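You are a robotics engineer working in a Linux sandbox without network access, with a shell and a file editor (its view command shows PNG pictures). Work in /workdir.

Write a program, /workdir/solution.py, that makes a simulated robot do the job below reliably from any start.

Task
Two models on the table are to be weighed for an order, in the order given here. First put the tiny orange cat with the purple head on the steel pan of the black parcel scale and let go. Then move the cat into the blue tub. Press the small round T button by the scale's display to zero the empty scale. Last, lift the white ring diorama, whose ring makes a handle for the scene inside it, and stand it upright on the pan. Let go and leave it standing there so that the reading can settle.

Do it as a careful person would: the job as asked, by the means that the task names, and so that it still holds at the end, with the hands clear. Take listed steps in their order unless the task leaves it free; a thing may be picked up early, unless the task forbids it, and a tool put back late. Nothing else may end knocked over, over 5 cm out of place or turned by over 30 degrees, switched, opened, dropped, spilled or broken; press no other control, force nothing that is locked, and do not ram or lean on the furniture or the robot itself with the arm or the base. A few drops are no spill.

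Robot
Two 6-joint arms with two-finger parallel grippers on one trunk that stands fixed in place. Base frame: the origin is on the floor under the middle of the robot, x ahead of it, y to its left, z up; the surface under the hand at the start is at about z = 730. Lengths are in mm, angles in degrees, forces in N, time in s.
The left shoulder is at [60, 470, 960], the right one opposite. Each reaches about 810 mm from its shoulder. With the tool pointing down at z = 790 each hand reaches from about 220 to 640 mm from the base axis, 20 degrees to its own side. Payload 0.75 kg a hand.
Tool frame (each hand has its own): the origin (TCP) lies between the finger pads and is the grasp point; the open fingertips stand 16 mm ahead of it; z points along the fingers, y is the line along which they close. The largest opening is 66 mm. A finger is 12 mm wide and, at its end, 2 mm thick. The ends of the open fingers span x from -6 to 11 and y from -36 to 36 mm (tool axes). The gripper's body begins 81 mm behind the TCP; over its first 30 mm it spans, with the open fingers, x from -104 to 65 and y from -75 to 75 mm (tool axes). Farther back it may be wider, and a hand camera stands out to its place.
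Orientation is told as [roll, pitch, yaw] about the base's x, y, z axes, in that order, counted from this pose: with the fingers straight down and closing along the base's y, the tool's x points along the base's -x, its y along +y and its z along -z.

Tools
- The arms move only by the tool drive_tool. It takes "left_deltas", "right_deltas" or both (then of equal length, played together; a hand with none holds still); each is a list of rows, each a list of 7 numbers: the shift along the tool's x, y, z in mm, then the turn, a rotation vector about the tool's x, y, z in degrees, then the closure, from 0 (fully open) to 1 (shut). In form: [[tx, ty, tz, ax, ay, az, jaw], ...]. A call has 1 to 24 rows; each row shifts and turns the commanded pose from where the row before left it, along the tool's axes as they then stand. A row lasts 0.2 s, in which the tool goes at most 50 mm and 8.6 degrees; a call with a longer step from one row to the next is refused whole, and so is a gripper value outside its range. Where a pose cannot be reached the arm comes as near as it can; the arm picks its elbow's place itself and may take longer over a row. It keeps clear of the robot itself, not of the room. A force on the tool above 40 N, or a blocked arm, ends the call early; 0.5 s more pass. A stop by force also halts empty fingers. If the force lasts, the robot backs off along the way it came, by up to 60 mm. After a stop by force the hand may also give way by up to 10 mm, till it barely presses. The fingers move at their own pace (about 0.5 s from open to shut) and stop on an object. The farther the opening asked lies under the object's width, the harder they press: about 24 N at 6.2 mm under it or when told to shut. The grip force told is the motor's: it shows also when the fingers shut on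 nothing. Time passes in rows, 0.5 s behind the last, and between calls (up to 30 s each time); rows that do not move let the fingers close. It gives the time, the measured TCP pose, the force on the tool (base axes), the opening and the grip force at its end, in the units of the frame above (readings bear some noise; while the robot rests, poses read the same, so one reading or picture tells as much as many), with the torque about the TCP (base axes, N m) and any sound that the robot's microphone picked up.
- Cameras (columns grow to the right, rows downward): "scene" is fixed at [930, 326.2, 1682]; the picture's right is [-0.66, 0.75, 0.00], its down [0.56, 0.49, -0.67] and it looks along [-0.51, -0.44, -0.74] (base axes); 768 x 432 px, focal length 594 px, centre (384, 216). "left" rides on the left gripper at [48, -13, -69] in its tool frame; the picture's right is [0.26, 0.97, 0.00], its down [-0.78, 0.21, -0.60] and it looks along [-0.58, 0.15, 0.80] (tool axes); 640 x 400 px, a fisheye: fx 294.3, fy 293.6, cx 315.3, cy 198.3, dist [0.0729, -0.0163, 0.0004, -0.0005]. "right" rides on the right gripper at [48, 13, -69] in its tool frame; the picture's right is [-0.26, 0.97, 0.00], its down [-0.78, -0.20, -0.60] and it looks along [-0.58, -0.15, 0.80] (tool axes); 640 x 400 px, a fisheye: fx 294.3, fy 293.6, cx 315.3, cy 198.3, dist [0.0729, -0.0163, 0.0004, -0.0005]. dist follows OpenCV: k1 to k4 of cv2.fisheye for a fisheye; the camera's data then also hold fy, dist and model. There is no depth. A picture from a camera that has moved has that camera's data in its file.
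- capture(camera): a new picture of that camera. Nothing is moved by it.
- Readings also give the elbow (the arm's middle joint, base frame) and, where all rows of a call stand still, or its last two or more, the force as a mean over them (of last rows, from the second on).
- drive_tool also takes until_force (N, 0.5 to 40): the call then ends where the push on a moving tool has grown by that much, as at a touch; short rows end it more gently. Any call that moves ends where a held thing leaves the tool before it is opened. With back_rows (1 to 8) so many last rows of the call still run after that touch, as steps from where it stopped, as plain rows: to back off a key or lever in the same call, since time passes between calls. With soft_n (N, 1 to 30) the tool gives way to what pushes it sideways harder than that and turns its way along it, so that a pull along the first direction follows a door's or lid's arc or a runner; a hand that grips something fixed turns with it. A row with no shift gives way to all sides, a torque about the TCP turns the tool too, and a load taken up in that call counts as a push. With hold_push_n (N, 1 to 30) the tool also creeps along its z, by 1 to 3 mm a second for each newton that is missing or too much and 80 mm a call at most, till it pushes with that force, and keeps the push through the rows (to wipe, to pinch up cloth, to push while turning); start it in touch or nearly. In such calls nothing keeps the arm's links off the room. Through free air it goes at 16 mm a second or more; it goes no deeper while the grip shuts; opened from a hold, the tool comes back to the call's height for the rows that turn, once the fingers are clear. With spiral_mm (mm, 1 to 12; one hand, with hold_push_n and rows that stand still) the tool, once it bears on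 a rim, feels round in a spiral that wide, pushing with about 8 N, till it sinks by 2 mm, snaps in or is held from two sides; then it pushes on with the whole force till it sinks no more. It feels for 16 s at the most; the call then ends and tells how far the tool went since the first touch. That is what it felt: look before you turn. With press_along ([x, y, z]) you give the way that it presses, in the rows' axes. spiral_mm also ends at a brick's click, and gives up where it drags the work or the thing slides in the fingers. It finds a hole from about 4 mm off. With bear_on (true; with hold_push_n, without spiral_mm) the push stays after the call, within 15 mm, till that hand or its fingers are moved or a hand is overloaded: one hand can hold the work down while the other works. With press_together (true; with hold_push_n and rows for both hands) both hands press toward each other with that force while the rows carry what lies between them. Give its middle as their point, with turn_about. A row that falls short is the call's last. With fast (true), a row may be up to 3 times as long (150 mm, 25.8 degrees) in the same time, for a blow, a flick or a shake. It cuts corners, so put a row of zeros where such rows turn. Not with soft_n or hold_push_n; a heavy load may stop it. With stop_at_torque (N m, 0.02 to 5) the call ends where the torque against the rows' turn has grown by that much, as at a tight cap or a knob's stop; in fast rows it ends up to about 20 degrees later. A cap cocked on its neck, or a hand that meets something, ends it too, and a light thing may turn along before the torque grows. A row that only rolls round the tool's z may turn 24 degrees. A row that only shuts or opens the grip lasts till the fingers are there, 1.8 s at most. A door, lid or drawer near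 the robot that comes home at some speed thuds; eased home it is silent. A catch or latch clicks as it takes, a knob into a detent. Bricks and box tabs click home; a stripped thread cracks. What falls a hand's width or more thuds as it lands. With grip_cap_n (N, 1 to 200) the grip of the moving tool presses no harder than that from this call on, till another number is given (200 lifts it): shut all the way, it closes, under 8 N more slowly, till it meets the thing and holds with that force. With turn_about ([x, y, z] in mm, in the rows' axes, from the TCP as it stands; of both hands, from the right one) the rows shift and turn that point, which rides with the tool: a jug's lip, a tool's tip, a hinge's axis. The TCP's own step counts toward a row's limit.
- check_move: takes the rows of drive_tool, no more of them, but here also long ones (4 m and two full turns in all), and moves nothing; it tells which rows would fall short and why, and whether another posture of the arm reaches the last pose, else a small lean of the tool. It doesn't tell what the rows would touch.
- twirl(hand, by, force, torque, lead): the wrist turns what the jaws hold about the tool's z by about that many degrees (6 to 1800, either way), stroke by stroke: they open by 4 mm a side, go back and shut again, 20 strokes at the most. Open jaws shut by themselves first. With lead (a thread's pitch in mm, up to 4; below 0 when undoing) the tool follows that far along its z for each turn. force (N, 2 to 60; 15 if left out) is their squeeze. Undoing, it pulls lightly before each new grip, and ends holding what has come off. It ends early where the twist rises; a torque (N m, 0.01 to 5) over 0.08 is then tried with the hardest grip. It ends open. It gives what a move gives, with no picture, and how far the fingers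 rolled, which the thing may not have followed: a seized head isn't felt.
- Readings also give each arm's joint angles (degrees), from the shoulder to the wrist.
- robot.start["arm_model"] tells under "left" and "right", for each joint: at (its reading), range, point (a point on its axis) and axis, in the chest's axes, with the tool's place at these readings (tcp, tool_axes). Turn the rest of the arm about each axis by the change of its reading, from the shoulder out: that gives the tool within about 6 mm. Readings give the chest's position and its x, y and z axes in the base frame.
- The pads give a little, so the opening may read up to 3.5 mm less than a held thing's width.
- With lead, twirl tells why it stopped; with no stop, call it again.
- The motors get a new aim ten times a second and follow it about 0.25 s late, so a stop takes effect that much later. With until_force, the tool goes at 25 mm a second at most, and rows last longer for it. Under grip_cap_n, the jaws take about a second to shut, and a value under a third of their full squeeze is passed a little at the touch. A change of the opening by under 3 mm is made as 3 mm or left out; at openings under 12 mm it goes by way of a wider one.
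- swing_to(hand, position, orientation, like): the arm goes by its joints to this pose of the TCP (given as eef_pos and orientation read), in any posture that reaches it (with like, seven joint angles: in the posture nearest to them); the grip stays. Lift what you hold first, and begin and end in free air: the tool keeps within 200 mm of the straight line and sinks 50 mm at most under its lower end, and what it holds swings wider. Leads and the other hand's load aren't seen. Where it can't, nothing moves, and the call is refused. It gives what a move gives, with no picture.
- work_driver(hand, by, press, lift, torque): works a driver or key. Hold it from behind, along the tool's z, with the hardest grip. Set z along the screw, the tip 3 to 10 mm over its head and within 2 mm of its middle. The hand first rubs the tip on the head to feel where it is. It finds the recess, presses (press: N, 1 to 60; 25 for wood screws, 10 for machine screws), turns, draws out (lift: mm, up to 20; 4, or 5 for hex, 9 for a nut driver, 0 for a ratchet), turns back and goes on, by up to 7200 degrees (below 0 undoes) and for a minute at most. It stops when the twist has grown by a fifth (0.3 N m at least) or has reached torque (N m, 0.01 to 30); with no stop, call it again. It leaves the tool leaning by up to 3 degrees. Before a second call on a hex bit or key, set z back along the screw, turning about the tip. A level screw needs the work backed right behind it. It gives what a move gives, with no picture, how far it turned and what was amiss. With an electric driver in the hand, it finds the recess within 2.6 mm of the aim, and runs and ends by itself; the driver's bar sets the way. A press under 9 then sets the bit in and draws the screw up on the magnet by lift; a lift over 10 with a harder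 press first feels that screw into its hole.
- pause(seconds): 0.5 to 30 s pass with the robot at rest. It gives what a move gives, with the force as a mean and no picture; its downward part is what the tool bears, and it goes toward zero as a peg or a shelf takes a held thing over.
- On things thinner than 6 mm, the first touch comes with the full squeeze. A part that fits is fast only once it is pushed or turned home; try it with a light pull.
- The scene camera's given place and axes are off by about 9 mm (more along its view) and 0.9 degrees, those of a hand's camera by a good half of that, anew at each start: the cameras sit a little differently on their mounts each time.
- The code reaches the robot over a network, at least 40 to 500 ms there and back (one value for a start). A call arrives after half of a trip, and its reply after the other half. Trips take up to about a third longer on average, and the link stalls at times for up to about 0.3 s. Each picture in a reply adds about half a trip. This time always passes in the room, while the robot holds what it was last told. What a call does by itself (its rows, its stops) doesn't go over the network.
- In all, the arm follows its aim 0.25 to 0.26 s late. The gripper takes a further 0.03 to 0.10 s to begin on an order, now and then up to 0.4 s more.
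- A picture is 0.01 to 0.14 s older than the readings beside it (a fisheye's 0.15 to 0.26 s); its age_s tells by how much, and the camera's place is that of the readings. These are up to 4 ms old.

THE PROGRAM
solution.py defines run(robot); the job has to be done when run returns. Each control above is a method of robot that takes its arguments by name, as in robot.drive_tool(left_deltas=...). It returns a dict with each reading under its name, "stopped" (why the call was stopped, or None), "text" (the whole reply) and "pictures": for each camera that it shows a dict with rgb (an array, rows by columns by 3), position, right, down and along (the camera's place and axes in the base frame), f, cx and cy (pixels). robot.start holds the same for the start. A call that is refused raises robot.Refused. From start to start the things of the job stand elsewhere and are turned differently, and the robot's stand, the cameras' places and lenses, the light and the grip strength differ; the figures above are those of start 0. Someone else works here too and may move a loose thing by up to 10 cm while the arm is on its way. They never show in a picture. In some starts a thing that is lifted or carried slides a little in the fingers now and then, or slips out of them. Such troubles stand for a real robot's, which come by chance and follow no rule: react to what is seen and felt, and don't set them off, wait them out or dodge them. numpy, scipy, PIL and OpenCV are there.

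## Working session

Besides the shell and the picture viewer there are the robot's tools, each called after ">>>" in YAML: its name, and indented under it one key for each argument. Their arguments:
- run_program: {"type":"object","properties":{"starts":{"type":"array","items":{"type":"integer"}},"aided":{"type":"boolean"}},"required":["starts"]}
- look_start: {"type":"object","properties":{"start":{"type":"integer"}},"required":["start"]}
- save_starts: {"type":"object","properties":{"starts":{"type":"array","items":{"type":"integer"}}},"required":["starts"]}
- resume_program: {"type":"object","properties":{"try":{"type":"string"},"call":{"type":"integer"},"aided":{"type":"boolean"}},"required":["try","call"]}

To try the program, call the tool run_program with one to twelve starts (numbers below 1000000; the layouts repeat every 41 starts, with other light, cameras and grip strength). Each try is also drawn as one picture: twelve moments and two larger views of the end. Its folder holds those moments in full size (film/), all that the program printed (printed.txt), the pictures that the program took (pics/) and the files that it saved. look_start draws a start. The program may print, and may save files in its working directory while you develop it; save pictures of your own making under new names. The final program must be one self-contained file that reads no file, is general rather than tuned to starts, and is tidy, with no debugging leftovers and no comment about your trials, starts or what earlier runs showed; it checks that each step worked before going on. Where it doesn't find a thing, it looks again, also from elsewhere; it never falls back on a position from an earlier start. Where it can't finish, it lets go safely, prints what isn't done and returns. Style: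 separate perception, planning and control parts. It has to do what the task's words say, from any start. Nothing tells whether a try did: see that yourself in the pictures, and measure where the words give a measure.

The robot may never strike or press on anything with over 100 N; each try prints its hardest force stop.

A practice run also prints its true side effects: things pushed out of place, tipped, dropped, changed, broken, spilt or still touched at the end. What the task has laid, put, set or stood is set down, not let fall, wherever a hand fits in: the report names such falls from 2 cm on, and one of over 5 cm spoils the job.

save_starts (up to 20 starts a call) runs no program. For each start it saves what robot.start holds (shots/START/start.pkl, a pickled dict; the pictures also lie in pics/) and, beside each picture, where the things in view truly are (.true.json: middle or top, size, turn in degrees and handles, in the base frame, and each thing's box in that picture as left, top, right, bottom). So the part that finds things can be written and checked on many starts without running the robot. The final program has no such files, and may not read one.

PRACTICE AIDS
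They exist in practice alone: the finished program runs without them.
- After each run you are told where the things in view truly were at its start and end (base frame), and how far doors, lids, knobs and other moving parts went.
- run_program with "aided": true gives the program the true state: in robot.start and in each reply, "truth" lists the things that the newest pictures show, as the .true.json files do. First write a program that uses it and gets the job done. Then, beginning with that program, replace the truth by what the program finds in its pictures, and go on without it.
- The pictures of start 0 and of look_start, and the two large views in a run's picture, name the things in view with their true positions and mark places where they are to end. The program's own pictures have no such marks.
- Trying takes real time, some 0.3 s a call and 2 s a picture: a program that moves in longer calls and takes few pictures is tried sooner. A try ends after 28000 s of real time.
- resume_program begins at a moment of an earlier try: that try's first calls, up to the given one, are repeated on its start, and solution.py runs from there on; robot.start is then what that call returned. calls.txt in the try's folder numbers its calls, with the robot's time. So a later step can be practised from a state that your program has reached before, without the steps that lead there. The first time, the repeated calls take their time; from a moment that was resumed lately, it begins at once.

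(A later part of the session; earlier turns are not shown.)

>>> run_program:
  starts: [17,33,2,13,26,7]
  aided: true

```text
start 17: the program ran to its end; ended at 650 s after 300 calls; force stops 0; side effects: model cat was let fall 2 cm into its place; picture: runs/010_start17/film.png
truly, at the start (base frame, mm): model cat middle [324.0, 109.0, 750.0], turned -8.0 degrees; parcel scale pan top [438.0, -220.0, 748.0], turned -90.0 degrees; sorting tub middle [769.0, -293.0, 770.0], turned 159.0 degrees; parcel scale tare button middle [334.0, -275.0, 749.0], slid to -0.0 (shut 0.0, open 2.0); ring diorama middle [395.0, -32.0, 829.0], turned -36.0 degrees; model mushroom middle [465.0, 123.0, 761.0], turned -105.0 degrees; model turtle middle [386.0, 142.0, 738.0], turned -121.0 degrees; model penguin middle [385.0, 200.0, 747.0], turned -144.0 degrees; model frog middle [450.0, 190.0, 745.0], turned -142.0 degrees; model crystal middle [495.0, 229.0, 751.0], turned -139.0 degrees; parcel scale middle [420.0, -220.0, 739.0], turned -90.0 degrees; first jointed lizard sixth link middle [610.0, 102.0, 735.0], turned to -14.0 degrees (shut -30.0, open 30.0); second jointed lizard sixth link middle [645.0, 70.0, 735.0], turned to -14.0 degrees (shut -30.0, open 30.0); first jointed lizard fifth link middle [638.0, 114.0, 736.0], turned to -22.0 degrees (shut -30.0, open 30.0); first jointed lizard fourth link middle [660.0, 133.0, 736.0], turned to -16.0 degrees (shut -30.0, open 30.0); second jointed lizard fifth link middle [672.0, 71.0, 735.0], turned to -22.0 degrees (shut -30.0, open 30.0)
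truly, at the end (base frame, mm): model cat middle [729.0, -343.0, 754.0], turned 4.0 degrees; parcel scale pan top [438.0, -220.0, 748.0], turned -90.0 degrees; sorting tub middle [769.0, -293.0, 770.0], turned 159.0 degrees; parcel scale tare button middle [334.0, -275.0, 749.0], slid to -0.0 (shut 0.0, open 2.0); ring diorama middle [432.0, -223.0, 847.0], turned 140.0 degrees; parcel scale middle [420.0, -220.0, 739.0], turned -90.0 degrees; model penguin middle [385.0, 200.0, 747.0], turned -144.0 degrees; model crystal middle [495.0, 229.0, 751.0], turned -139.0 degrees; model frog middle [450.0, 190.0, 745.0], turned -142.0 degrees; model turtle middle [386.0, 142.0, 738.0], turned -121.0 degrees; model mushroom middle [465.0, 123.0, 761.0], turned -105.0 degrees
truly, parts that move: parcel scale tare button slides from 0 (shut) to 2 (open) mm: -0 at the start, -0 to 2 on the way, -0 at the end; first jointed lizard sixth link turns from -30 (shut) to 30 (open) degrees: -14 at the start, -14 to -14 on the way, -14 at the end; second jointed lizard sixth link turns from -30 (shut) to 30 (open) degrees: -14 at the start, -14 to -14 on the way, -14 at the end; first jointed lizard fifth link turns from -30 (shut) to 30 (open) degrees: -22 at the start, -22 to -22 on the way, -22 at the end; first jointed lizard fourth link turns from -30 (shut) to 30 (open) degrees: -16 at the start, -16 to -16 on the way, -16 at the end; second jointed lizard fifth link turns from -30 (shut) to 30 (open) degrees: -22 at the start, -22 to -22 on the way, -22 at the end; first jointed lizard second link turns from -30 (shut) to 30 (open) degrees: 18 at the start, 18 to 18 on the way, 18 at the end; first jointed lizard third link turns from -30 (shut) to 30 (open) degrees: 8 at the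 start, 8 to 8 on the way, 8 at the end
calls 300, pictures 94, t 650, real 1073

start 33: the program ran to its end; ended at 817 s after 261 calls; force stops 1, the hardest at 40 N; side effects: model cat was let fall 3 cm into its place; picture: runs/010_start33/film.png
truly, at the start (base frame, mm): model cat middle [332.0, 221.0, 750.0], turned 4.0 degrees; parcel scale pan top [438.0, -170.0, 748.0], turned -90.0 degrees; sorting tub middle [771.0, -283.0, 770.0], turned 154.0 degrees; parcel scale tare button middle [334.0, -225.0, 749.0], slid to -0.0 (shut 0.0, open 2.0); ring diorama middle [480.0, 16.0, 829.0], turned 32.0 degrees; model mushroom middle [465.0, 173.0, 761.0], turned -105.0 degrees; model turtle middle [386.0, 192.0, 738.0], turned -121.0 degrees; model penguin middle [385.0, 250.0, 747.0], turned -144.0 degrees; parcel scale middle [420.0, -170.0, 739.0], turned -90.0 degrees; model frog middle [450.0, 240.0, 745.0], turned -142.0 degrees; model crystal middle [495.0, 279.0, 751.0], turned -139.0 degrees; first jointed lizard sixth link middle [610.0, 152.0, 735.0], turned to -14.0 degrees (shut -30.0, open 30.0); second jointed lizard sixth link middle [645.0, 120.0, 735.0], turned to -14.0 degrees (shut -30.0, open 30.0); first jointed lizard fifth link middle [638.0, 164.0, 736.0], turned to -22.0 degrees (shut -30.0, open 30.0); second jointed lizard fifth link middle [672.0, 121.0, 735.0], turned to -22.0 degrees (shut -30.0, open 30.0); first jointed lizard fourth link middle [660.0, 183.0, 736.0], turned to -16.0 degrees (shut -30.0, open 30.0)
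truly, at the end (base frame, mm): model cat middle [766.0, -291.0, 744.0], turned 38.0 degrees; parcel scale pan top [438.0, -170.0, 748.0], turned -90.0 degrees; sorting tub middle [771.0, -283.0, 770.0], turned 154.0 degrees; parcel scale tare button middle [334.0, -225.0, 749.0], slid to -0.0 (shut 0.0, open 2.0); ring diorama middle [480.0, 16.0, 829.0], turned 32.0 degrees; model penguin middle [385.0, 250.0, 747.0], turned -144.0 degrees; model crystal middle [495.0, 279.0, 751.0], turned -139.0 degrees; model frog middle [450.0, 240.0, 745.0], turned -142.0 degrees; model turtle middle [386.0, 192.0, 738.0], turned -121.0 degrees; parcel scale middle [420.0, -170.0, 739.0], turned -90.0 degrees; model mushroom middle [465.0, 173.0, 761.0], turned -105.0 degrees
truly, parts that move: parcel scale tare button slides from 0 (shut) to 2 (open) mm: -0 at the start, -0 to -0 on the way, -0 at the end; first jointed lizard sixth link turns from -30 (shut) to 30 (open) degrees: -14 at the start, -14 to -14 on the way, -14 at the end; second jointed lizard sixth link turns from -30 (shut) to 30 (open) degrees: -14 at the start, -14 to -14 on the way, -14 at the end; first jointed lizard fifth link turns from -30 (shut) to 30 (open) degrees: -22 at the start, -22 to -22 on the way, -22 at the end; second jointed lizard fifth link turns from -30 (shut) to 30 (open) degrees: -22 at the start, -22 to -22 on the way, -22 at the end; first jointed lizard fourth link turns from -30 (shut) to 30 (open) degrees: -16 at the start, -16 to -16 on the way, -16 at the end; second jointed lizard fourth link turns from -30 (shut) to 30 (open) degrees: -16 at the start, -16 to -16 on the way, -16 at the end; first jointed lizard third link turns from -30 (shut) to 30 (open) degrees: 8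 at the start, 8 to 8 on the way, 8 at the end
Trying again: the cat is not where it was
Trying again: no grip on the cat was found
Trying again: no grip on the cat was found
Trying again: no grip on the cat was found
Trying again: no grip on the cat was found
Trying again: no grip on the cat was found
Trying again: no grip on the cat was found
Trying again: no grip on the cat was found
Trying again: stopped in row 1 (right hand): the force on the tool passed its limit at 40 N (the readings are from after the stop); the commanded pose is now the measured one
Not done (the cat can't be found): move the cat into the tub; zero the scale; stand the ring on the pan.
calls 261, pictures 83, t 817, real 1209

start 2: the program ran to its end; ended at 480 s after 216 calls; force stops 0; side effects: none; picture: runs/010_start2/film.png
truly, at the start (base frame, mm): model cat middle [423.0, 107.0, 750.0], turned -165.0 degrees; parcel scale pan top [438.0, -170.0, 748.0], turned -90.0 degrees; sorting tub middle [680.0, -291.0, 770.0], turned 11.0 degrees; parcel scale tare button middle [334.0, -225.0, 749.0], slid to -0.0 (shut 0.0, open 2.0); ring diorama middle [547.0, 4.0, 829.0], turned 8.0 degrees; model mushroom middle [465.0, 173.0, 761.0], turned -105.0 degrees; model turtle middle [386.0, 192.0, 738.0], turned -121.0 degrees; parcel scale middle [420.0, -170.0, 739.0], turned -90.0 degrees; model penguin middle [385.0, 250.0, 747.0], turned -144.0 degrees; model frog middle [450.0, 240.0, 745.0], turned -142.0 degrees; model crystal middle [495.0, 279.0, 751.0], turned -139.0 degrees; first jointed lizard sixth link middle [610.0, 152.0, 735.0], turned to -14.0 degrees (shut -30.0, open 30.0); second jointed lizard sixth link middle [645.0, 120.0, 735.0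], turned to -14.0 degrees (shut -30.0, open 30.0); first jointed lizard fifth link middle [638.0, 164.0, 736.0], turned to -22.0 degrees (shut -30.0, open 30.0); second jointed lizard fifth link middle [672.0, 121.0, 735.0], turned to -22.0 degrees (shut -30.0, open 30.0); first jointed lizard fourth link middle [660.0, 183.0, 736.0], turned to -16.0 degrees (shut -30.0, open 30.0)
truly, at the end (base frame, mm): model cat middle [721.0, -304.0, 754.0], turned -71.0 degrees; parcel scale pan top [438.0, -170.0, 748.0], turned -90.0 degrees; sorting tub middle [680.0, -291.0, 770.0], turned 12.0 degrees; parcel scale tare button middle [334.0, -225.0, 749.0], slid to -0.0 (shut 0.0, open 2.0); ring diorama middle [439.0, -171.0, 847.0], turned -60.0 degrees; model penguin middle [385.0, 250.0, 747.0], turned -144.0 degrees; model crystal middle [495.0, 279.0, 751.0], turned -139.0 degrees; model frog middle [450.0, 240.0, 745.0], turned -142.0 degrees; model turtle middle [386.0, 192.0, 738.0], turned -121.0 degrees; model mushroom middle [465.0, 173.0, 761.0], turned -105.0 degrees; parcel scale middle [420.0, -170.0, 739.0], turned -90.0 degrees
truly, parts that move: parcel scale tare button slides from 0 (shut) to 2 (open) mm: -0 at the start, -0 to 2 on the way, -0 at the end; first jointed lizard sixth link turns from -30 (shut) to 30 (open) degrees: -14 at the start, -14 to -14 on the way, -14 at the end; second jointed lizard sixth link turns from -30 (shut) to 30 (open) degrees: -14 at the start, -14 to -14 on the way, -14 at the end; first jointed lizard fifth link turns from -30 (shut) to 30 (open) degrees: -22 at the start, -22 to -22 on the way, -22 at the end; second jointed lizard fifth link turns from -30 (shut) to 30 (open) degrees: -22 at the start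, -22 to -22 on the way, -22 at the end; first jointed lizard fourth link turns from -30 (shut) to 30 (open) degrees: -16 at the start, -16 to -16 on the way, -16 at the end; first jointed lizard third link turns from -30 (shut) to 30 (open) degrees: 8 at the start, 8 to 8 on the way, 8 at the end; first jointed lizard second link turns from -30 (shut) to 30 (open) degrees: 18 at the start, 18 to 18 on the way, 18 at the end
Trying again: the cat is not in sight from above it
calls 216, pictures 64, t 480, real 720

start 13: the program ran to its end; ended at 479 s after 218 calls; force stops 0; side effects: none; picture: runs/010_start13/film.png
truly, at the start (base frame, mm): model cat middle [333.0, 2.0, 750.0], turned -144.0 degrees; parcel scale pan top [438.0, -170.0, 748.0], turned -90.0 degrees; sorting tub middle [754.0, -260.0, 770.0], turned -74.0 degrees; parcel scale tare button middle [334.0, -225.0, 749.0], slid to -0.0 (shut 0.0, open 2.0); ring diorama middle [507.0, 39.0, 829.0], turned -40.0 degrees; model mushroom middle [465.0, 173.0, 761.0], turned -105.0 degrees; model turtle middle [386.0, 192.0, 738.0], turned -121.0 degrees; model penguin middle [385.0, 250.0, 747.0], turned -144.0 degrees; model frog middle [450.0, 240.0, 745.0], turned -142.0 degrees; model crystal middle [495.0, 279.0, 751.0], turned -139.0 degrees; parcel scale middle [420.0, -170.0, 739.0], turned -90.0 degrees; first jointed lizard sixth link middle [610.0, 152.0, 735.0], turned to -14.0 degrees (shut -30.0, open 30.0); second jointed lizard sixth link middle [645.0, 120.0, 735.0], turned to -14.0 degrees (shut -30.0, open 30.0); first jointed lizard fifth link middle [638.0, 164.0, 736.0], turned to -22.0 degrees (shut -30.0, open 30.0); second jointed lizard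 fifth link middle [672.0, 121.0, 735.0], turned to -22.0 degrees (shut -30.0, open 30.0); first jointed lizard fourth link middle [660.0, 183.0, 736.0], turned to -16.0 degrees (shut -30.0, open 30.0)
truly, at the end (base frame, mm): model cat middle [713.0, -213.0, 745.0], turned 77.0 degrees; parcel scale pan top [438.0, -170.0, 748.0], turned -90.0 degrees; sorting tub middle [754.0, -260.0, 770.0], turned -74.0 degrees; parcel scale tare button middle [334.0, -225.0, 749.0], slid to -0.0 (shut 0.0, open 2.0); ring diorama middle [440.0, -168.0, 847.0], turned -150.0 degrees; model penguin middle [385.0, 250.0, 747.0], turned -144.0 degrees; model turtle middle [386.0, 192.0, 738.0], turned -121.0 degrees; model mushroom middle [465.0, 173.0, 761.0], turned -105.0 degrees; parcel scale middle [420.0, -170.0, 739.0], turned -90.0 degrees
truly, parts that move: parcel scale tare button slides from 0 (shut) to 2 (open) mm: -0 at the start, -0 to 2 on the way, -0 at the end; first jointed lizard sixth link turns from -30 (shut) to 30 (open) degrees: -14 at the start, -14 to -14 on the way, -14 at the end; second jointed lizard sixth link turns from -30 (shut) to 30 (open) degrees: -14 at the start, -14 to -14 on the way, -14 at the end; first jointed lizard fifth link turns from -30 (shut) to 30 (open) degrees: -22 at the start, -22 to -22 on the way, -22 at the end; second jointed lizard fifth link turns from -30 (shut) to 30 (open) degrees: -22 at the start, -22 to -22 on the way, -22 at the end; first jointed lizard fourth link turns from -30 (shut) to 30 (open) degrees: -16 at the start, -16 to -16 on the way, -16 at the end; second jointed lizard fourth link turns from -30 (shut) to 30 (open) degrees: -16 at the start, -16 to -16 on the way, -16 at the end; first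 jointed lizard third link turns from -30 (shut) to 30 (open) degrees: 8 at the start, 8 to 8 on the way, 8 at the end
calls 218, pictures 60, t 479, real 750

start 26: the program ran to its end; ended at 477 s after 193 calls; force stops 0; side effects: none; picture: runs/010_start26/film.png
truly, at the start (base frame, mm): model cat middle [274.0, 179.0, 750.0], turned -83.0 degrees; parcel scale pan top [388.0, -170.0, 748.0], turned -90.0 degrees; sorting tub middle [733.0, -249.0, 770.0], turned 135.0 degrees; parcel scale tare button middle [284.0, -225.0, 749.0], slid to -0.0 (shut 0.0, open 2.0); ring diorama middle [510.0, 21.0, 829.0], turned 171.0 degrees; model mushroom middle [415.0, 173.0, 761.0], turned -105.0 degrees; model turtle middle [336.0, 192.0, 738.0], turned -121.0 degrees; parcel scale middle [370.0, -170.0, 739.0], turned -90.0 degrees; model frog middle [400.0, 240.0, 745.0], turned -142.0 degrees; model penguin middle [335.0, 250.0, 747.0], turned -144.0 degrees; first jointed lizard sixth link middle [560.0, 152.0, 735.0], turned to -14.0 degrees (shut -30.0, open 30.0); model crystal middle [445.0, 279.0, 751.0], turned -139.0 degrees; second jointed lizard sixth link middle [595.0, 120.0, 735.0], turned to -14.0 degrees (shut -30.0, open 30.0); first jointed lizard fifth link middle [588.0, 164.0, 736.0], turned to -22.0 degrees (shut -30.0, open 30.0); second jointed lizard fifth link middle [622.0, 121.0, 735.0], turned to -22.0 degrees (shut -30.0, open 30.0); first jointed lizard fourth link middle [610.0, 183.0, 736.0], turned to -16.0 degrees (shut -30.0, open 30.0)
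truly, at the end (base frame, mm): model cat middle [693.0, -257.0, 754.0], turned -8.0 degrees; parcel scale pan top [388.0, -170.0, 748.0], turned -90.0 degrees; sorting tub middle [733.0, -249.0, 770.0], turned 135.0 degrees; parcel scale tare button middle [284.0, -225.0, 749.0], slid to -0.0 (shut 0.0, open 2.0); ring diorama middle [393.0, -180.0, 847.0], turned 119.0 degrees; model penguin middle [335.0, 250.0, 747.0], turned -144.0 degrees; model frog middle [400.0, 240.0, 745.0], turned -142.0 degrees; model turtle middle [336.0, 192.0, 738.0], turned -121.0 degrees; model mushroom middle [415.0, 173.0, 761.0], turned -105.0 degrees; parcel scale middle [370.0, -170.0, 739.0], turned -90.0 degrees
truly, parts that move: parcel scale tare button slides from 0 (shut) to 2 (open) mm: -0 at the start, -0 to 2 on the way, -0 at the end; first jointed lizard sixth link turns from -30 (shut) to 30 (open) degrees: -14 at the start, -14 to -14 on the way, -14 at the end; second jointed lizard sixth link turns from -30 (shut) to 30 (open) degrees: -14 at the start, -14 to -14 on the way, -14 at the end; first jointed lizard fifth link turns from -30 (shut) to 30 (open) degrees: -22 at the start, -22 to -22 on the way, -22 at the end; second jointed lizard fifth link turns from -30 (shut) to 30 (open) degrees: -22 at the start, -22 to -22 on the way, -22 at the end; first jointed lizard fourth link turns from -30 (shut) to 30 (open) degrees: -16 at the start, -16 to -16 on the way, -16 at the end; first jointed lizard second link turns from -30 (shut) to 30 (open) degrees: 18 at the start, 18 to 18 on the way, 18 at the end; first jointed lizard third link turns from -30 (shut) to 30 (open) degrees: 8 at the start, 8 to 8 on the way, 8 at the end
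calls 193, pictures 59, t 476, real 692

start 7: the program ran to its end; ended at 521 s after 248 calls; force stops 0; side effects: model cat was let fall 2 cm into its place; picture: runs/010_start7/film.png
truly, at the start (base frame, mm): model cat middle [325.0, 127.0, 750.0], turned 139.0 degrees; parcel scale pan top [438.0, -170.0, 748.0], turned -90.0 degrees; sorting tub middle [711.0, -217.0, 770.0], turned -88.0 degrees; parcel scale tare button middle [334.0, -225.0, 749.0], slid to -0.0 (shut 0.0, open 2.0); ring diorama middle [432.0, -5.0, 829.0], turned -174.0 degrees; parcel scale middle [420.0, -170.0, 739.0], turned -90.0 degrees; model turtle middle [386.0, 192.0, 738.0], turned -121.0 degrees; model mushroom middle [465.0, 173.0, 761.0], turned -105.0 degrees; model penguin middle [385.0, 250.0, 747.0], turned -144.0 degrees; model frog middle [450.0, 240.0, 745.0], turned -142.0 degrees; model crystal middle [495.0, 279.0, 751.0], turned -139.0 degrees
truly, at the end (base frame, mm): model cat middle [690.0, -240.0, 754.0], turned -80.0 degrees; parcel scale pan top [438.0, -170.0, 748.0], turned -90.0 degrees; sorting tub middle [711.0, -217.0, 770.0], turned -88.0 degrees; parcel scale tare button middle [334.0, -225.0, 749.0], slid to -0.0 (shut 0.0, open 2.0); ring diorama middle [439.0, -174.0, 847.0], turned 119.0 degrees; model penguin middle [385.0, 250.0, 747.0], turned -144.0 degrees; model crystal middle [495.0, 279.0, 751.0], turned -139.0 degrees; model frog middle [450.0, 240.0, 745.0], turned -142.0 degrees; model turtle middle [386.0, 192.0, 738.0], turned -121.0 degrees; model mushroom middle [465.0, 173.0, 761.0], turned -105.0 degrees; parcel scale middle [420.0, -170.0, 739.0], turned -90.0 degrees
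truly, parts that move: parcel scale tare button slides from 0 (shut) to 2 (open) mm: -0 at the start, -0 to 2 on the way, -0 at the end; first jointed lizard sixth link turns from -30 (shut) to 30 (open) degrees: -14 at the start, -14 to -14 on the way, -14 at the end; second jointed lizard sixth link turns from -30 (shut) to 30 (open) degrees: -14 at the start, -14 to -14 on the way, -14 at the end; first jointed lizard fifth link turns from -30 (shut) to 30 (open) degrees: -22 at the start, -22 to -22 on the way, -22 at the end; second jointed lizard fifth link turns from -30 (shut) to 30 (open) degrees: -22 at the start, -22 to -22 on the way, -22 at the end; first jointed lizard fourth link turns from -30 (shut) to 30 (open) degrees: -16 at the start, -16 to -16 on the way, -16 at the end; first jointed lizard third link turns from -30 (shut) to 30 (open) degrees: 8 at the start, 8 to 8 on the way, 8 at the end; first jointed lizard second link turns from -30 (shut) to 30 (open) degrees: 18 at the start, 18 to 18 on the way, 18 at the end
Trying again: the cat is not where it was
Trying again: the cat is not where it was
Trying again: the tub is not where it was
calls 248, pictures 79, t 521, real 781
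```

```bash
cd /workdir && grep -n "set_down" runs/010_start33/notes.txt | cut -c1-170; awk '/set_down/{n++} n>=3' runs/010_start33/notes.txt | grep -v "path \|grip right 66\|grip left 66\|view " | cut -c1-160 | head -70
```

```text
91:[60 t185] set_down left pos [334.6  49.  749.9] az/tilt [-170.  -10.] q [-60.   54.7  73.9  10.2  48.1  98.5] height 0 nodes 4 (0.2s)
152:[114 t302] set_down right pos [ 442.5 -172.2  768.5] az/tilt [-50.  15.] q [ 44.8  53.3  73.9 -18.9  55.1 105.8] height -1 nodes 4 (1.2s)
307:[195 t631] set_down right pos [ 712.5 -331.   788.3] az/tilt [-10.  25.] q [ 15.4  74.9  28.7 -13.4  53.9  30.9] height 32 nodes 3 (0.2s)
[195 t631] set_down right pos [ 712.5 -331.   788.3] az/tilt [-10.  25.] q [ 15.4  74.9  28.7 -13.4  53.9  30.9] height 32 nodes 3 (0.2s)
[197 t638] follow right pace 26 err [-3.8 -2.3 -0.9] F [-23. -10.   2.] elbow 49 w 16.5 
[198 t638] digest right ff3 scale[ 2.5 -2.1] 
[199 t638] digest scene ff0 scale[ 2.6 -2.1] ring[ 2.2 -2.1] tub[ 3.1 -4.2] 
[201 t648] follow right pace 26 err [-0.5  1.7 -1.3] F [-28. -10.  -0.] elbow 36 w 16.5 
[202 t648] digest right ff3 tub[ 2.1 -2.4] 
[203 t653] follow right pace 26 err [ 0.9 -0.   3.1] F [-19.  -4.   2.] elbow 27 w 16.5 
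[204 t653] digest right ff3 
[205 t653] digest scene ff0 scale[ 2.6 -2.1] tub[ 2.3 -2.7] 
[206 t657] follow right pace 10 err [ 1. -2.  0.] F [-5. -2.  4.] elbow 26 w 16.5 
[207 t660] follow right pace 10 err [2.  1.4 1.8] F [-4. -1.  5.] elbow 27 w 16.5 
[207 t660]    feel over 1.8 z 807.5 Fz 4.8
[208 t661]    feel over 2.8 z 805.5 Fz 4.8
[209 t663]    feel over 3.1 z 802.8 Fz 5.0
[210 t664]    feel over 2.9 z 799.6 Fz 5.4
[211 t666]    feel over 2.8 z 796.5 Fz 5.3
[212 t668]    feel over 0.7 z 791.4 Fz 4.2
[213 t669]    feel over 1.1 z 788.8 Fz 5.4
[213 t669] lower False at -16.9 of first 
[214 t671] STOPPED stopped in row 1 (right hand): the force on the tool passed its limit at 40 N (the readings are from after the stop); the commanded pose is n
[214 t671] setback in grip stopped in row 1 (right hand): the force on the tool passed its limit at 40 N (the readings are from after the stop); the commanded p
[216 t676] follow right pace 10 err [-1.8  1.2 -5.7] F [26.  7. -5.] elbow 34 w 48.3 
[219 t688] follow right pace 45 err [-0.8 -0.4  0.9] F [18.  2. -5.] elbow 42 w 66.0 
[220 t688] digest right ff3 tub[ 2.4 -2.5] 
[221 t688] digest scene ff0 scale[ 2.6 -2.1] tub[ 2.4 -2.8] cat*[  4.6 -11.6]LYING 
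[224 t703] follow right pace 45 err [ 0.6  9.1 -1.7] F [30. -4. -4.] elbow 47 w 65.7 
[225 t703] digest right ff3 tub[ 2.5 -3. ] 
[226 t703] digest scene ff0 scale[ 2.6 -2.1] tub[ 2.6 -3.2] cat[  4.7 -11.5]LYING 
[228 t716] follow right pace 45 err [0.5 0.7 0.7] F [14.  0.  6.] elbow 110 w 66.0 
[229 t716] digest scene ff0 scale[ 2.6 -2.1] tub[ 2.6 -3.3] cat[  4.8 -11.4]LYING 
[230 t716] digest scene ff0 scale[ 2.6 -2.1] tub[ 2.6 -3.3] cat[  4.8 -11.4]LYING 
[232 t728] follow right pace 45 err [-2.2 -9.2  0.4] F [-28.   4.   2.] elbow 42 w 66.0 
[233 t728] digest right ff3 tub[ 2.5 -3.3] 
[234 t728] digest scene ff0 scale[ 2.6 -2.1] tub[ 2.5 -3.3] cat[  4.8 -11.4]LYING 
[235 t732] follow right pace 45 err [ 2.4 -0.   3.3] F [31. -3. -6.] elbow 45 w 66.0 
[236 t732] digest right ff3 tub[ 2.4 -3.3] 
[237 t732] digest scene ff0 scale[ 2.6 -2.1] tub[ 2.5 -3.3] cat[  4.8 -11.3]LYING 
[239 t745] follow right pace 45 err [ 1.   2.1 -0.5] F [15.  1.  4.] elbow 110 w 66.0 
[240 t745] digest scene ff0 scale[ 2.6 -2. ] tub[ 2.5 -3.3] cat[  4.8 -11.3]LYING 
[242 t758] follow left pace 45 err [ 2.   2.  -7.3] F [-8. 24.  1.] elbow 40 w 66.0 
[243 t758] digest left ff3 scale[ 2.6 -2. ] tub[ 4.3 -4.1] 
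[244 t758] digest scene ff0 scale[ 2.6 -2. ] tub[ 4.3 -4. ] cat[  5.2 -11.5]LYING 
[247 t772] follow left pace 45 err [ 3.8 -3.1 -2.4] F [13. -2.  4.] elbow 109 w 66.0 
[249 t783] follow right pace 45 err [-1.6 -1.6  0.7] F [1. 1. 6.] elbow 114 w 66.0 
[250 t783] digest right ff3 scale[ 2.5 -1.9] ring[ 2.1 -2. ] 
[251 t783] digest scene ff0 scale[ 2.5 -1.9] tub[ 4.4 -3.7] cat[  5.2 -11.4]LYING 
[252 t783] digest scene ff0 scale[ 2.5 -1.9] tub[ 4.3 -3.7] cat[  5.2 -11.4]LYING 
[254 t796] follow right pace 45 err [-4.9  2.7 -4.5] F [ 5.  1. -4.] elbow 111 w 66.0 
[256 t805] follow left pace 45 err [-0.1  2.1 -3.7] F [-20.   5.   3.] elbow 60 w 66.0 
[257 t805] digest left ff3 
[258 t805] digest scene ff0 scale[ 422. -172.] tub[ 4.3 -3.7] cat[  5.3 -11.3]LYING 
[259 t805] digest scene ff0 scale[ 422. -172.] tub[ 4.2 -3.7] cat[  5.3 -11.3]LYING 
[261 t817] follow left pace 45 err [2.3 2.9 1. ] F [14. -2.  3.] elbow 109 w 66.0 
```

```bash
cd /workdir && grep -B6 -A2 "setback\|not in sight" runs/010_start7/notes.txt | cut -c1-150 | head -5; grep "digest\|pick_up\|set_down\|press" runs/010_start7/notes.txt | cut -c1-130 | head -75
```

```text
[0 t0] digest scene ff0 scale*[ 444. -152.] ring*[456.  15.] cat*[348. 143.] 
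[0 t0] digest left ff1 scale[ 431. -162.] ring[442.   4.] cat[333. 132.] 
[0 t0] digest right ff0 
[7 t21] digest right ff1 scale[2.  1.4] ring[2.  2.5] cat[ 0.3 -0.9] 
[10 t29] digest right ff2 
[12 t34] digest right ff2 ring[2.6 1. ] tub*[ 3.7 11.2] 
[16 t49] digest right ff2 tub*[21.6 18.8] 
[19 t60] digest right ff2 scale[5.8 3.6] ring[4.9 4.4] tub[23.1  8.4] cat[3.7 1.6] 
[24 t77] digest left ff1 ring[0.6 8.9] tub[21.  10.3] scale[3.6 7.8] cat[-0.8  5.9] 
[26 t82] digest left ff1 ring[1.6 8.4] tub*[3.9 4.7] 
[29 t91] digest left ff1 scale[3.9 6.9] ring[1.3 7.7] tub[9.5 3.9] 
[31 t96] digest left ff1 scale[4.  6.2] tub[12.   3.8] cat[0.4 4.2] 
[34 t107] digest left ff1 scale[4.3 5.8] ring[1.7 6.7] tub[11.6  2. ] cat[1.3 4.3] 
[34 t107] pick_up cat right pos [324.2 129.6 752.4] az/tilt [40. 35.] q [ 70.2  71.4  46.3 -30.5  38.   54. ] (3.0s)
[39 t122] digest right ff2 scale[5.7 5.2] tub[12.   3.6] 
[40 t122] digest scene ff0 scale[5.1 5.4] ring[2.2 6.6] cat[1.9 4.2] 
[42 t125] digest right ff2 ring[2.5 6.2] tub[10.2  4.2] 
[43 t125] digest scene ff0 ring[3.1 6.7] tub[11.4  5.4] cat[2.6 4.2] 
[45 t128] digest right ff2 tub[11.2  5.4] 
[46 t128] digest scene ff0 tub[11.6  5.7] cat[2.7 3.9] 
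[48 t132] digest right ff3 ring[3.4 6.5] tub[12.1  6.6] 
[49 t132] digest scene ff0 tub[12.1  6.6] cat[2.8 3.9] 
[51 t136] digest right ff3 ring[3.3 6.3] 
[52 t136] digest scene ff0 ring[3.4 6.4] tub[12.4  6.7] 
[54 t140] digest right ff3 cat[2.9 4. ] 
[58 t147] digest right ff3 cat*[32.4 14.1] 
[58 t147] pick_up cat left pos [355.5 137.8 750. ] az/tilt [-120.   -0.] q [-48.6  49.   86.1  -1.3  44.7  73. ] RELAY (3.7s)
[64 t168] digest left ff2 cat[10.4  6.5] 
[64 t168] pick_up cat right pos [332.7 131.3 752.1] az/tilt [40. 40.] q [ 70.5  71.2  49.1 -41.1  33.8  63.8] (1.9s)
[67 t178] digest right ff3 scale[7.1 5.6] tub[12.5  7.1] 
[68 t178] digest scene ff0 ring[3.8 6.8] tub[12.8  7.6] cat[6.8 4.4] 
[70 t181] digest right ff3 scale[7.5 5.9] ring[3.8 6.7] tub[12.5  7.6] 
[71 t181] digest scene ff0 ring[3.8 6.8] tub[12.6  7.8] cat[5.6 3.6] 
[73 t185] digest right ff3 tub[12.5  7.8] 
[74 t185] digest scene ff0 tub[12.5  7.7] cat[4.9 3. ] 
[76 t188] digest right ff3 ring[4.  6.5] tub[12.4  8. ] 
[77 t188] digest scene ff0 tub[12.4  8. ] cat[4.6 2.8] 
[79 t192] digest right ff3 
[80 t192] digest scene ff0 scale[7.5 5.8] ring[3.8 6.4] tub[12.4  8. ] 
[82 t196] digest right ff3 cat[4.1 3.1] 
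[89 t209] digest right ff3 cat[4.4 2.4] 
[95 t224] set_down right pos [ 442.4 -162.2  769.2] az/tilt [-30.  40.] q [ 53.   54.9  80.4 -52.3  56.6 121.8] height -1 nodes 4 
[97 t233] digest right ff3 ring[3.7 6.5] tub[12.2  7.9] 
[98 t233] digest scene ff0 scale[7.  5.8] ring[3.6 6.5] tub[12.1  7.8] 
[100 t238] digest right ff3 
[101 t238] digest scene ff0 tub[12.   7.7] 
[103 t243] digest right ff3 
[104 t243] digest scene ff0 ring[3.5 6.3] tub[12.   7.6] 
[116 t263] digest right ff3 scale[7.2 5.4] tub[12.   7.9] 
[120 t271] digest right ff3 scale[7.6 5.4] tub[11.4  7.7] 
[121 t271] digest scene ff0 ring[4.6 6.6] cat*[3.5 6. ] 
[125 t285] digest right ff3 scale[8.5 5.9] ring[4.7 6.3] 
[126 t285] digest scene ff0 scale[8.3 6.2] ring[4.5 6.7] tub[12.3  8.6] cat[3.7 5. ] 
[133 t310] digest left ff2 ring[4.5 6.6] tub*[29.5  2.9] cat[4.1 5.6] 
[134 t314] pick_up cat right pos [ 447.2 -171.5  766.2] az/tilt [-30. -30.] q [26.4 64.2 56.3 26.1 80.6 48.9] (2.7s)
[140 t333] digest right ff3 scale[8.2 6.2] 
[141 t333] digest scene ff0 scale[8.1 6.3] ring[4.4 6.7] cat[4.2 5.3] 
[143 t336] digest right ff3 scale[8.1 6.3] 
[144 t336] digest scene ff0 scale[8.  6.4] ring[4.4 6.8] cat[4.2 5. ] 
[146 t340] digest right ff3 scale[7.7 6.5] cat[5.  4.7] 
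[148 t343] digest right ff3 scale[7.5 6.5] cat[5.6 4.7] 
[150 t346] digest right ff3 scale[7.2 6.5] cat[6.1 4.9] 
[156 t355] digest right ff3 cat[6.2 5.4] 
[161 t367] set_down right pos [ 686.9 -231.4  772.2] az/tilt [-180.  -30.] q [  23.5   74.3   34.7  -16.7   47.5 -145.1] height 20
[164 t376] digest right ff3 
[165 t376] digest scene ff0 ring[3.8 6.7] 
[168 t386] digest right ff3 
[169 t386] digest scene ff0 ring[3.8 6.7] 
[171 t392] digest right ff3 
[172 t392] digest scene ff0 ring[3.8 6.8] 
[182 t407] digest right ff3 cat*[11.4  8.3] 
[183 t410] press right pos [ 344.8 -216.3  765.9] az/tilt [40.  0.] q [ 40.8  38.9 102.    0.4  42.    2.7] (0.1s)
[186 t415] digest right ff3 
[187 t415] digest scene ff0 ring[3.9 7.5] cat[10.  8.] 
[189 t419] digest right ff3 
```

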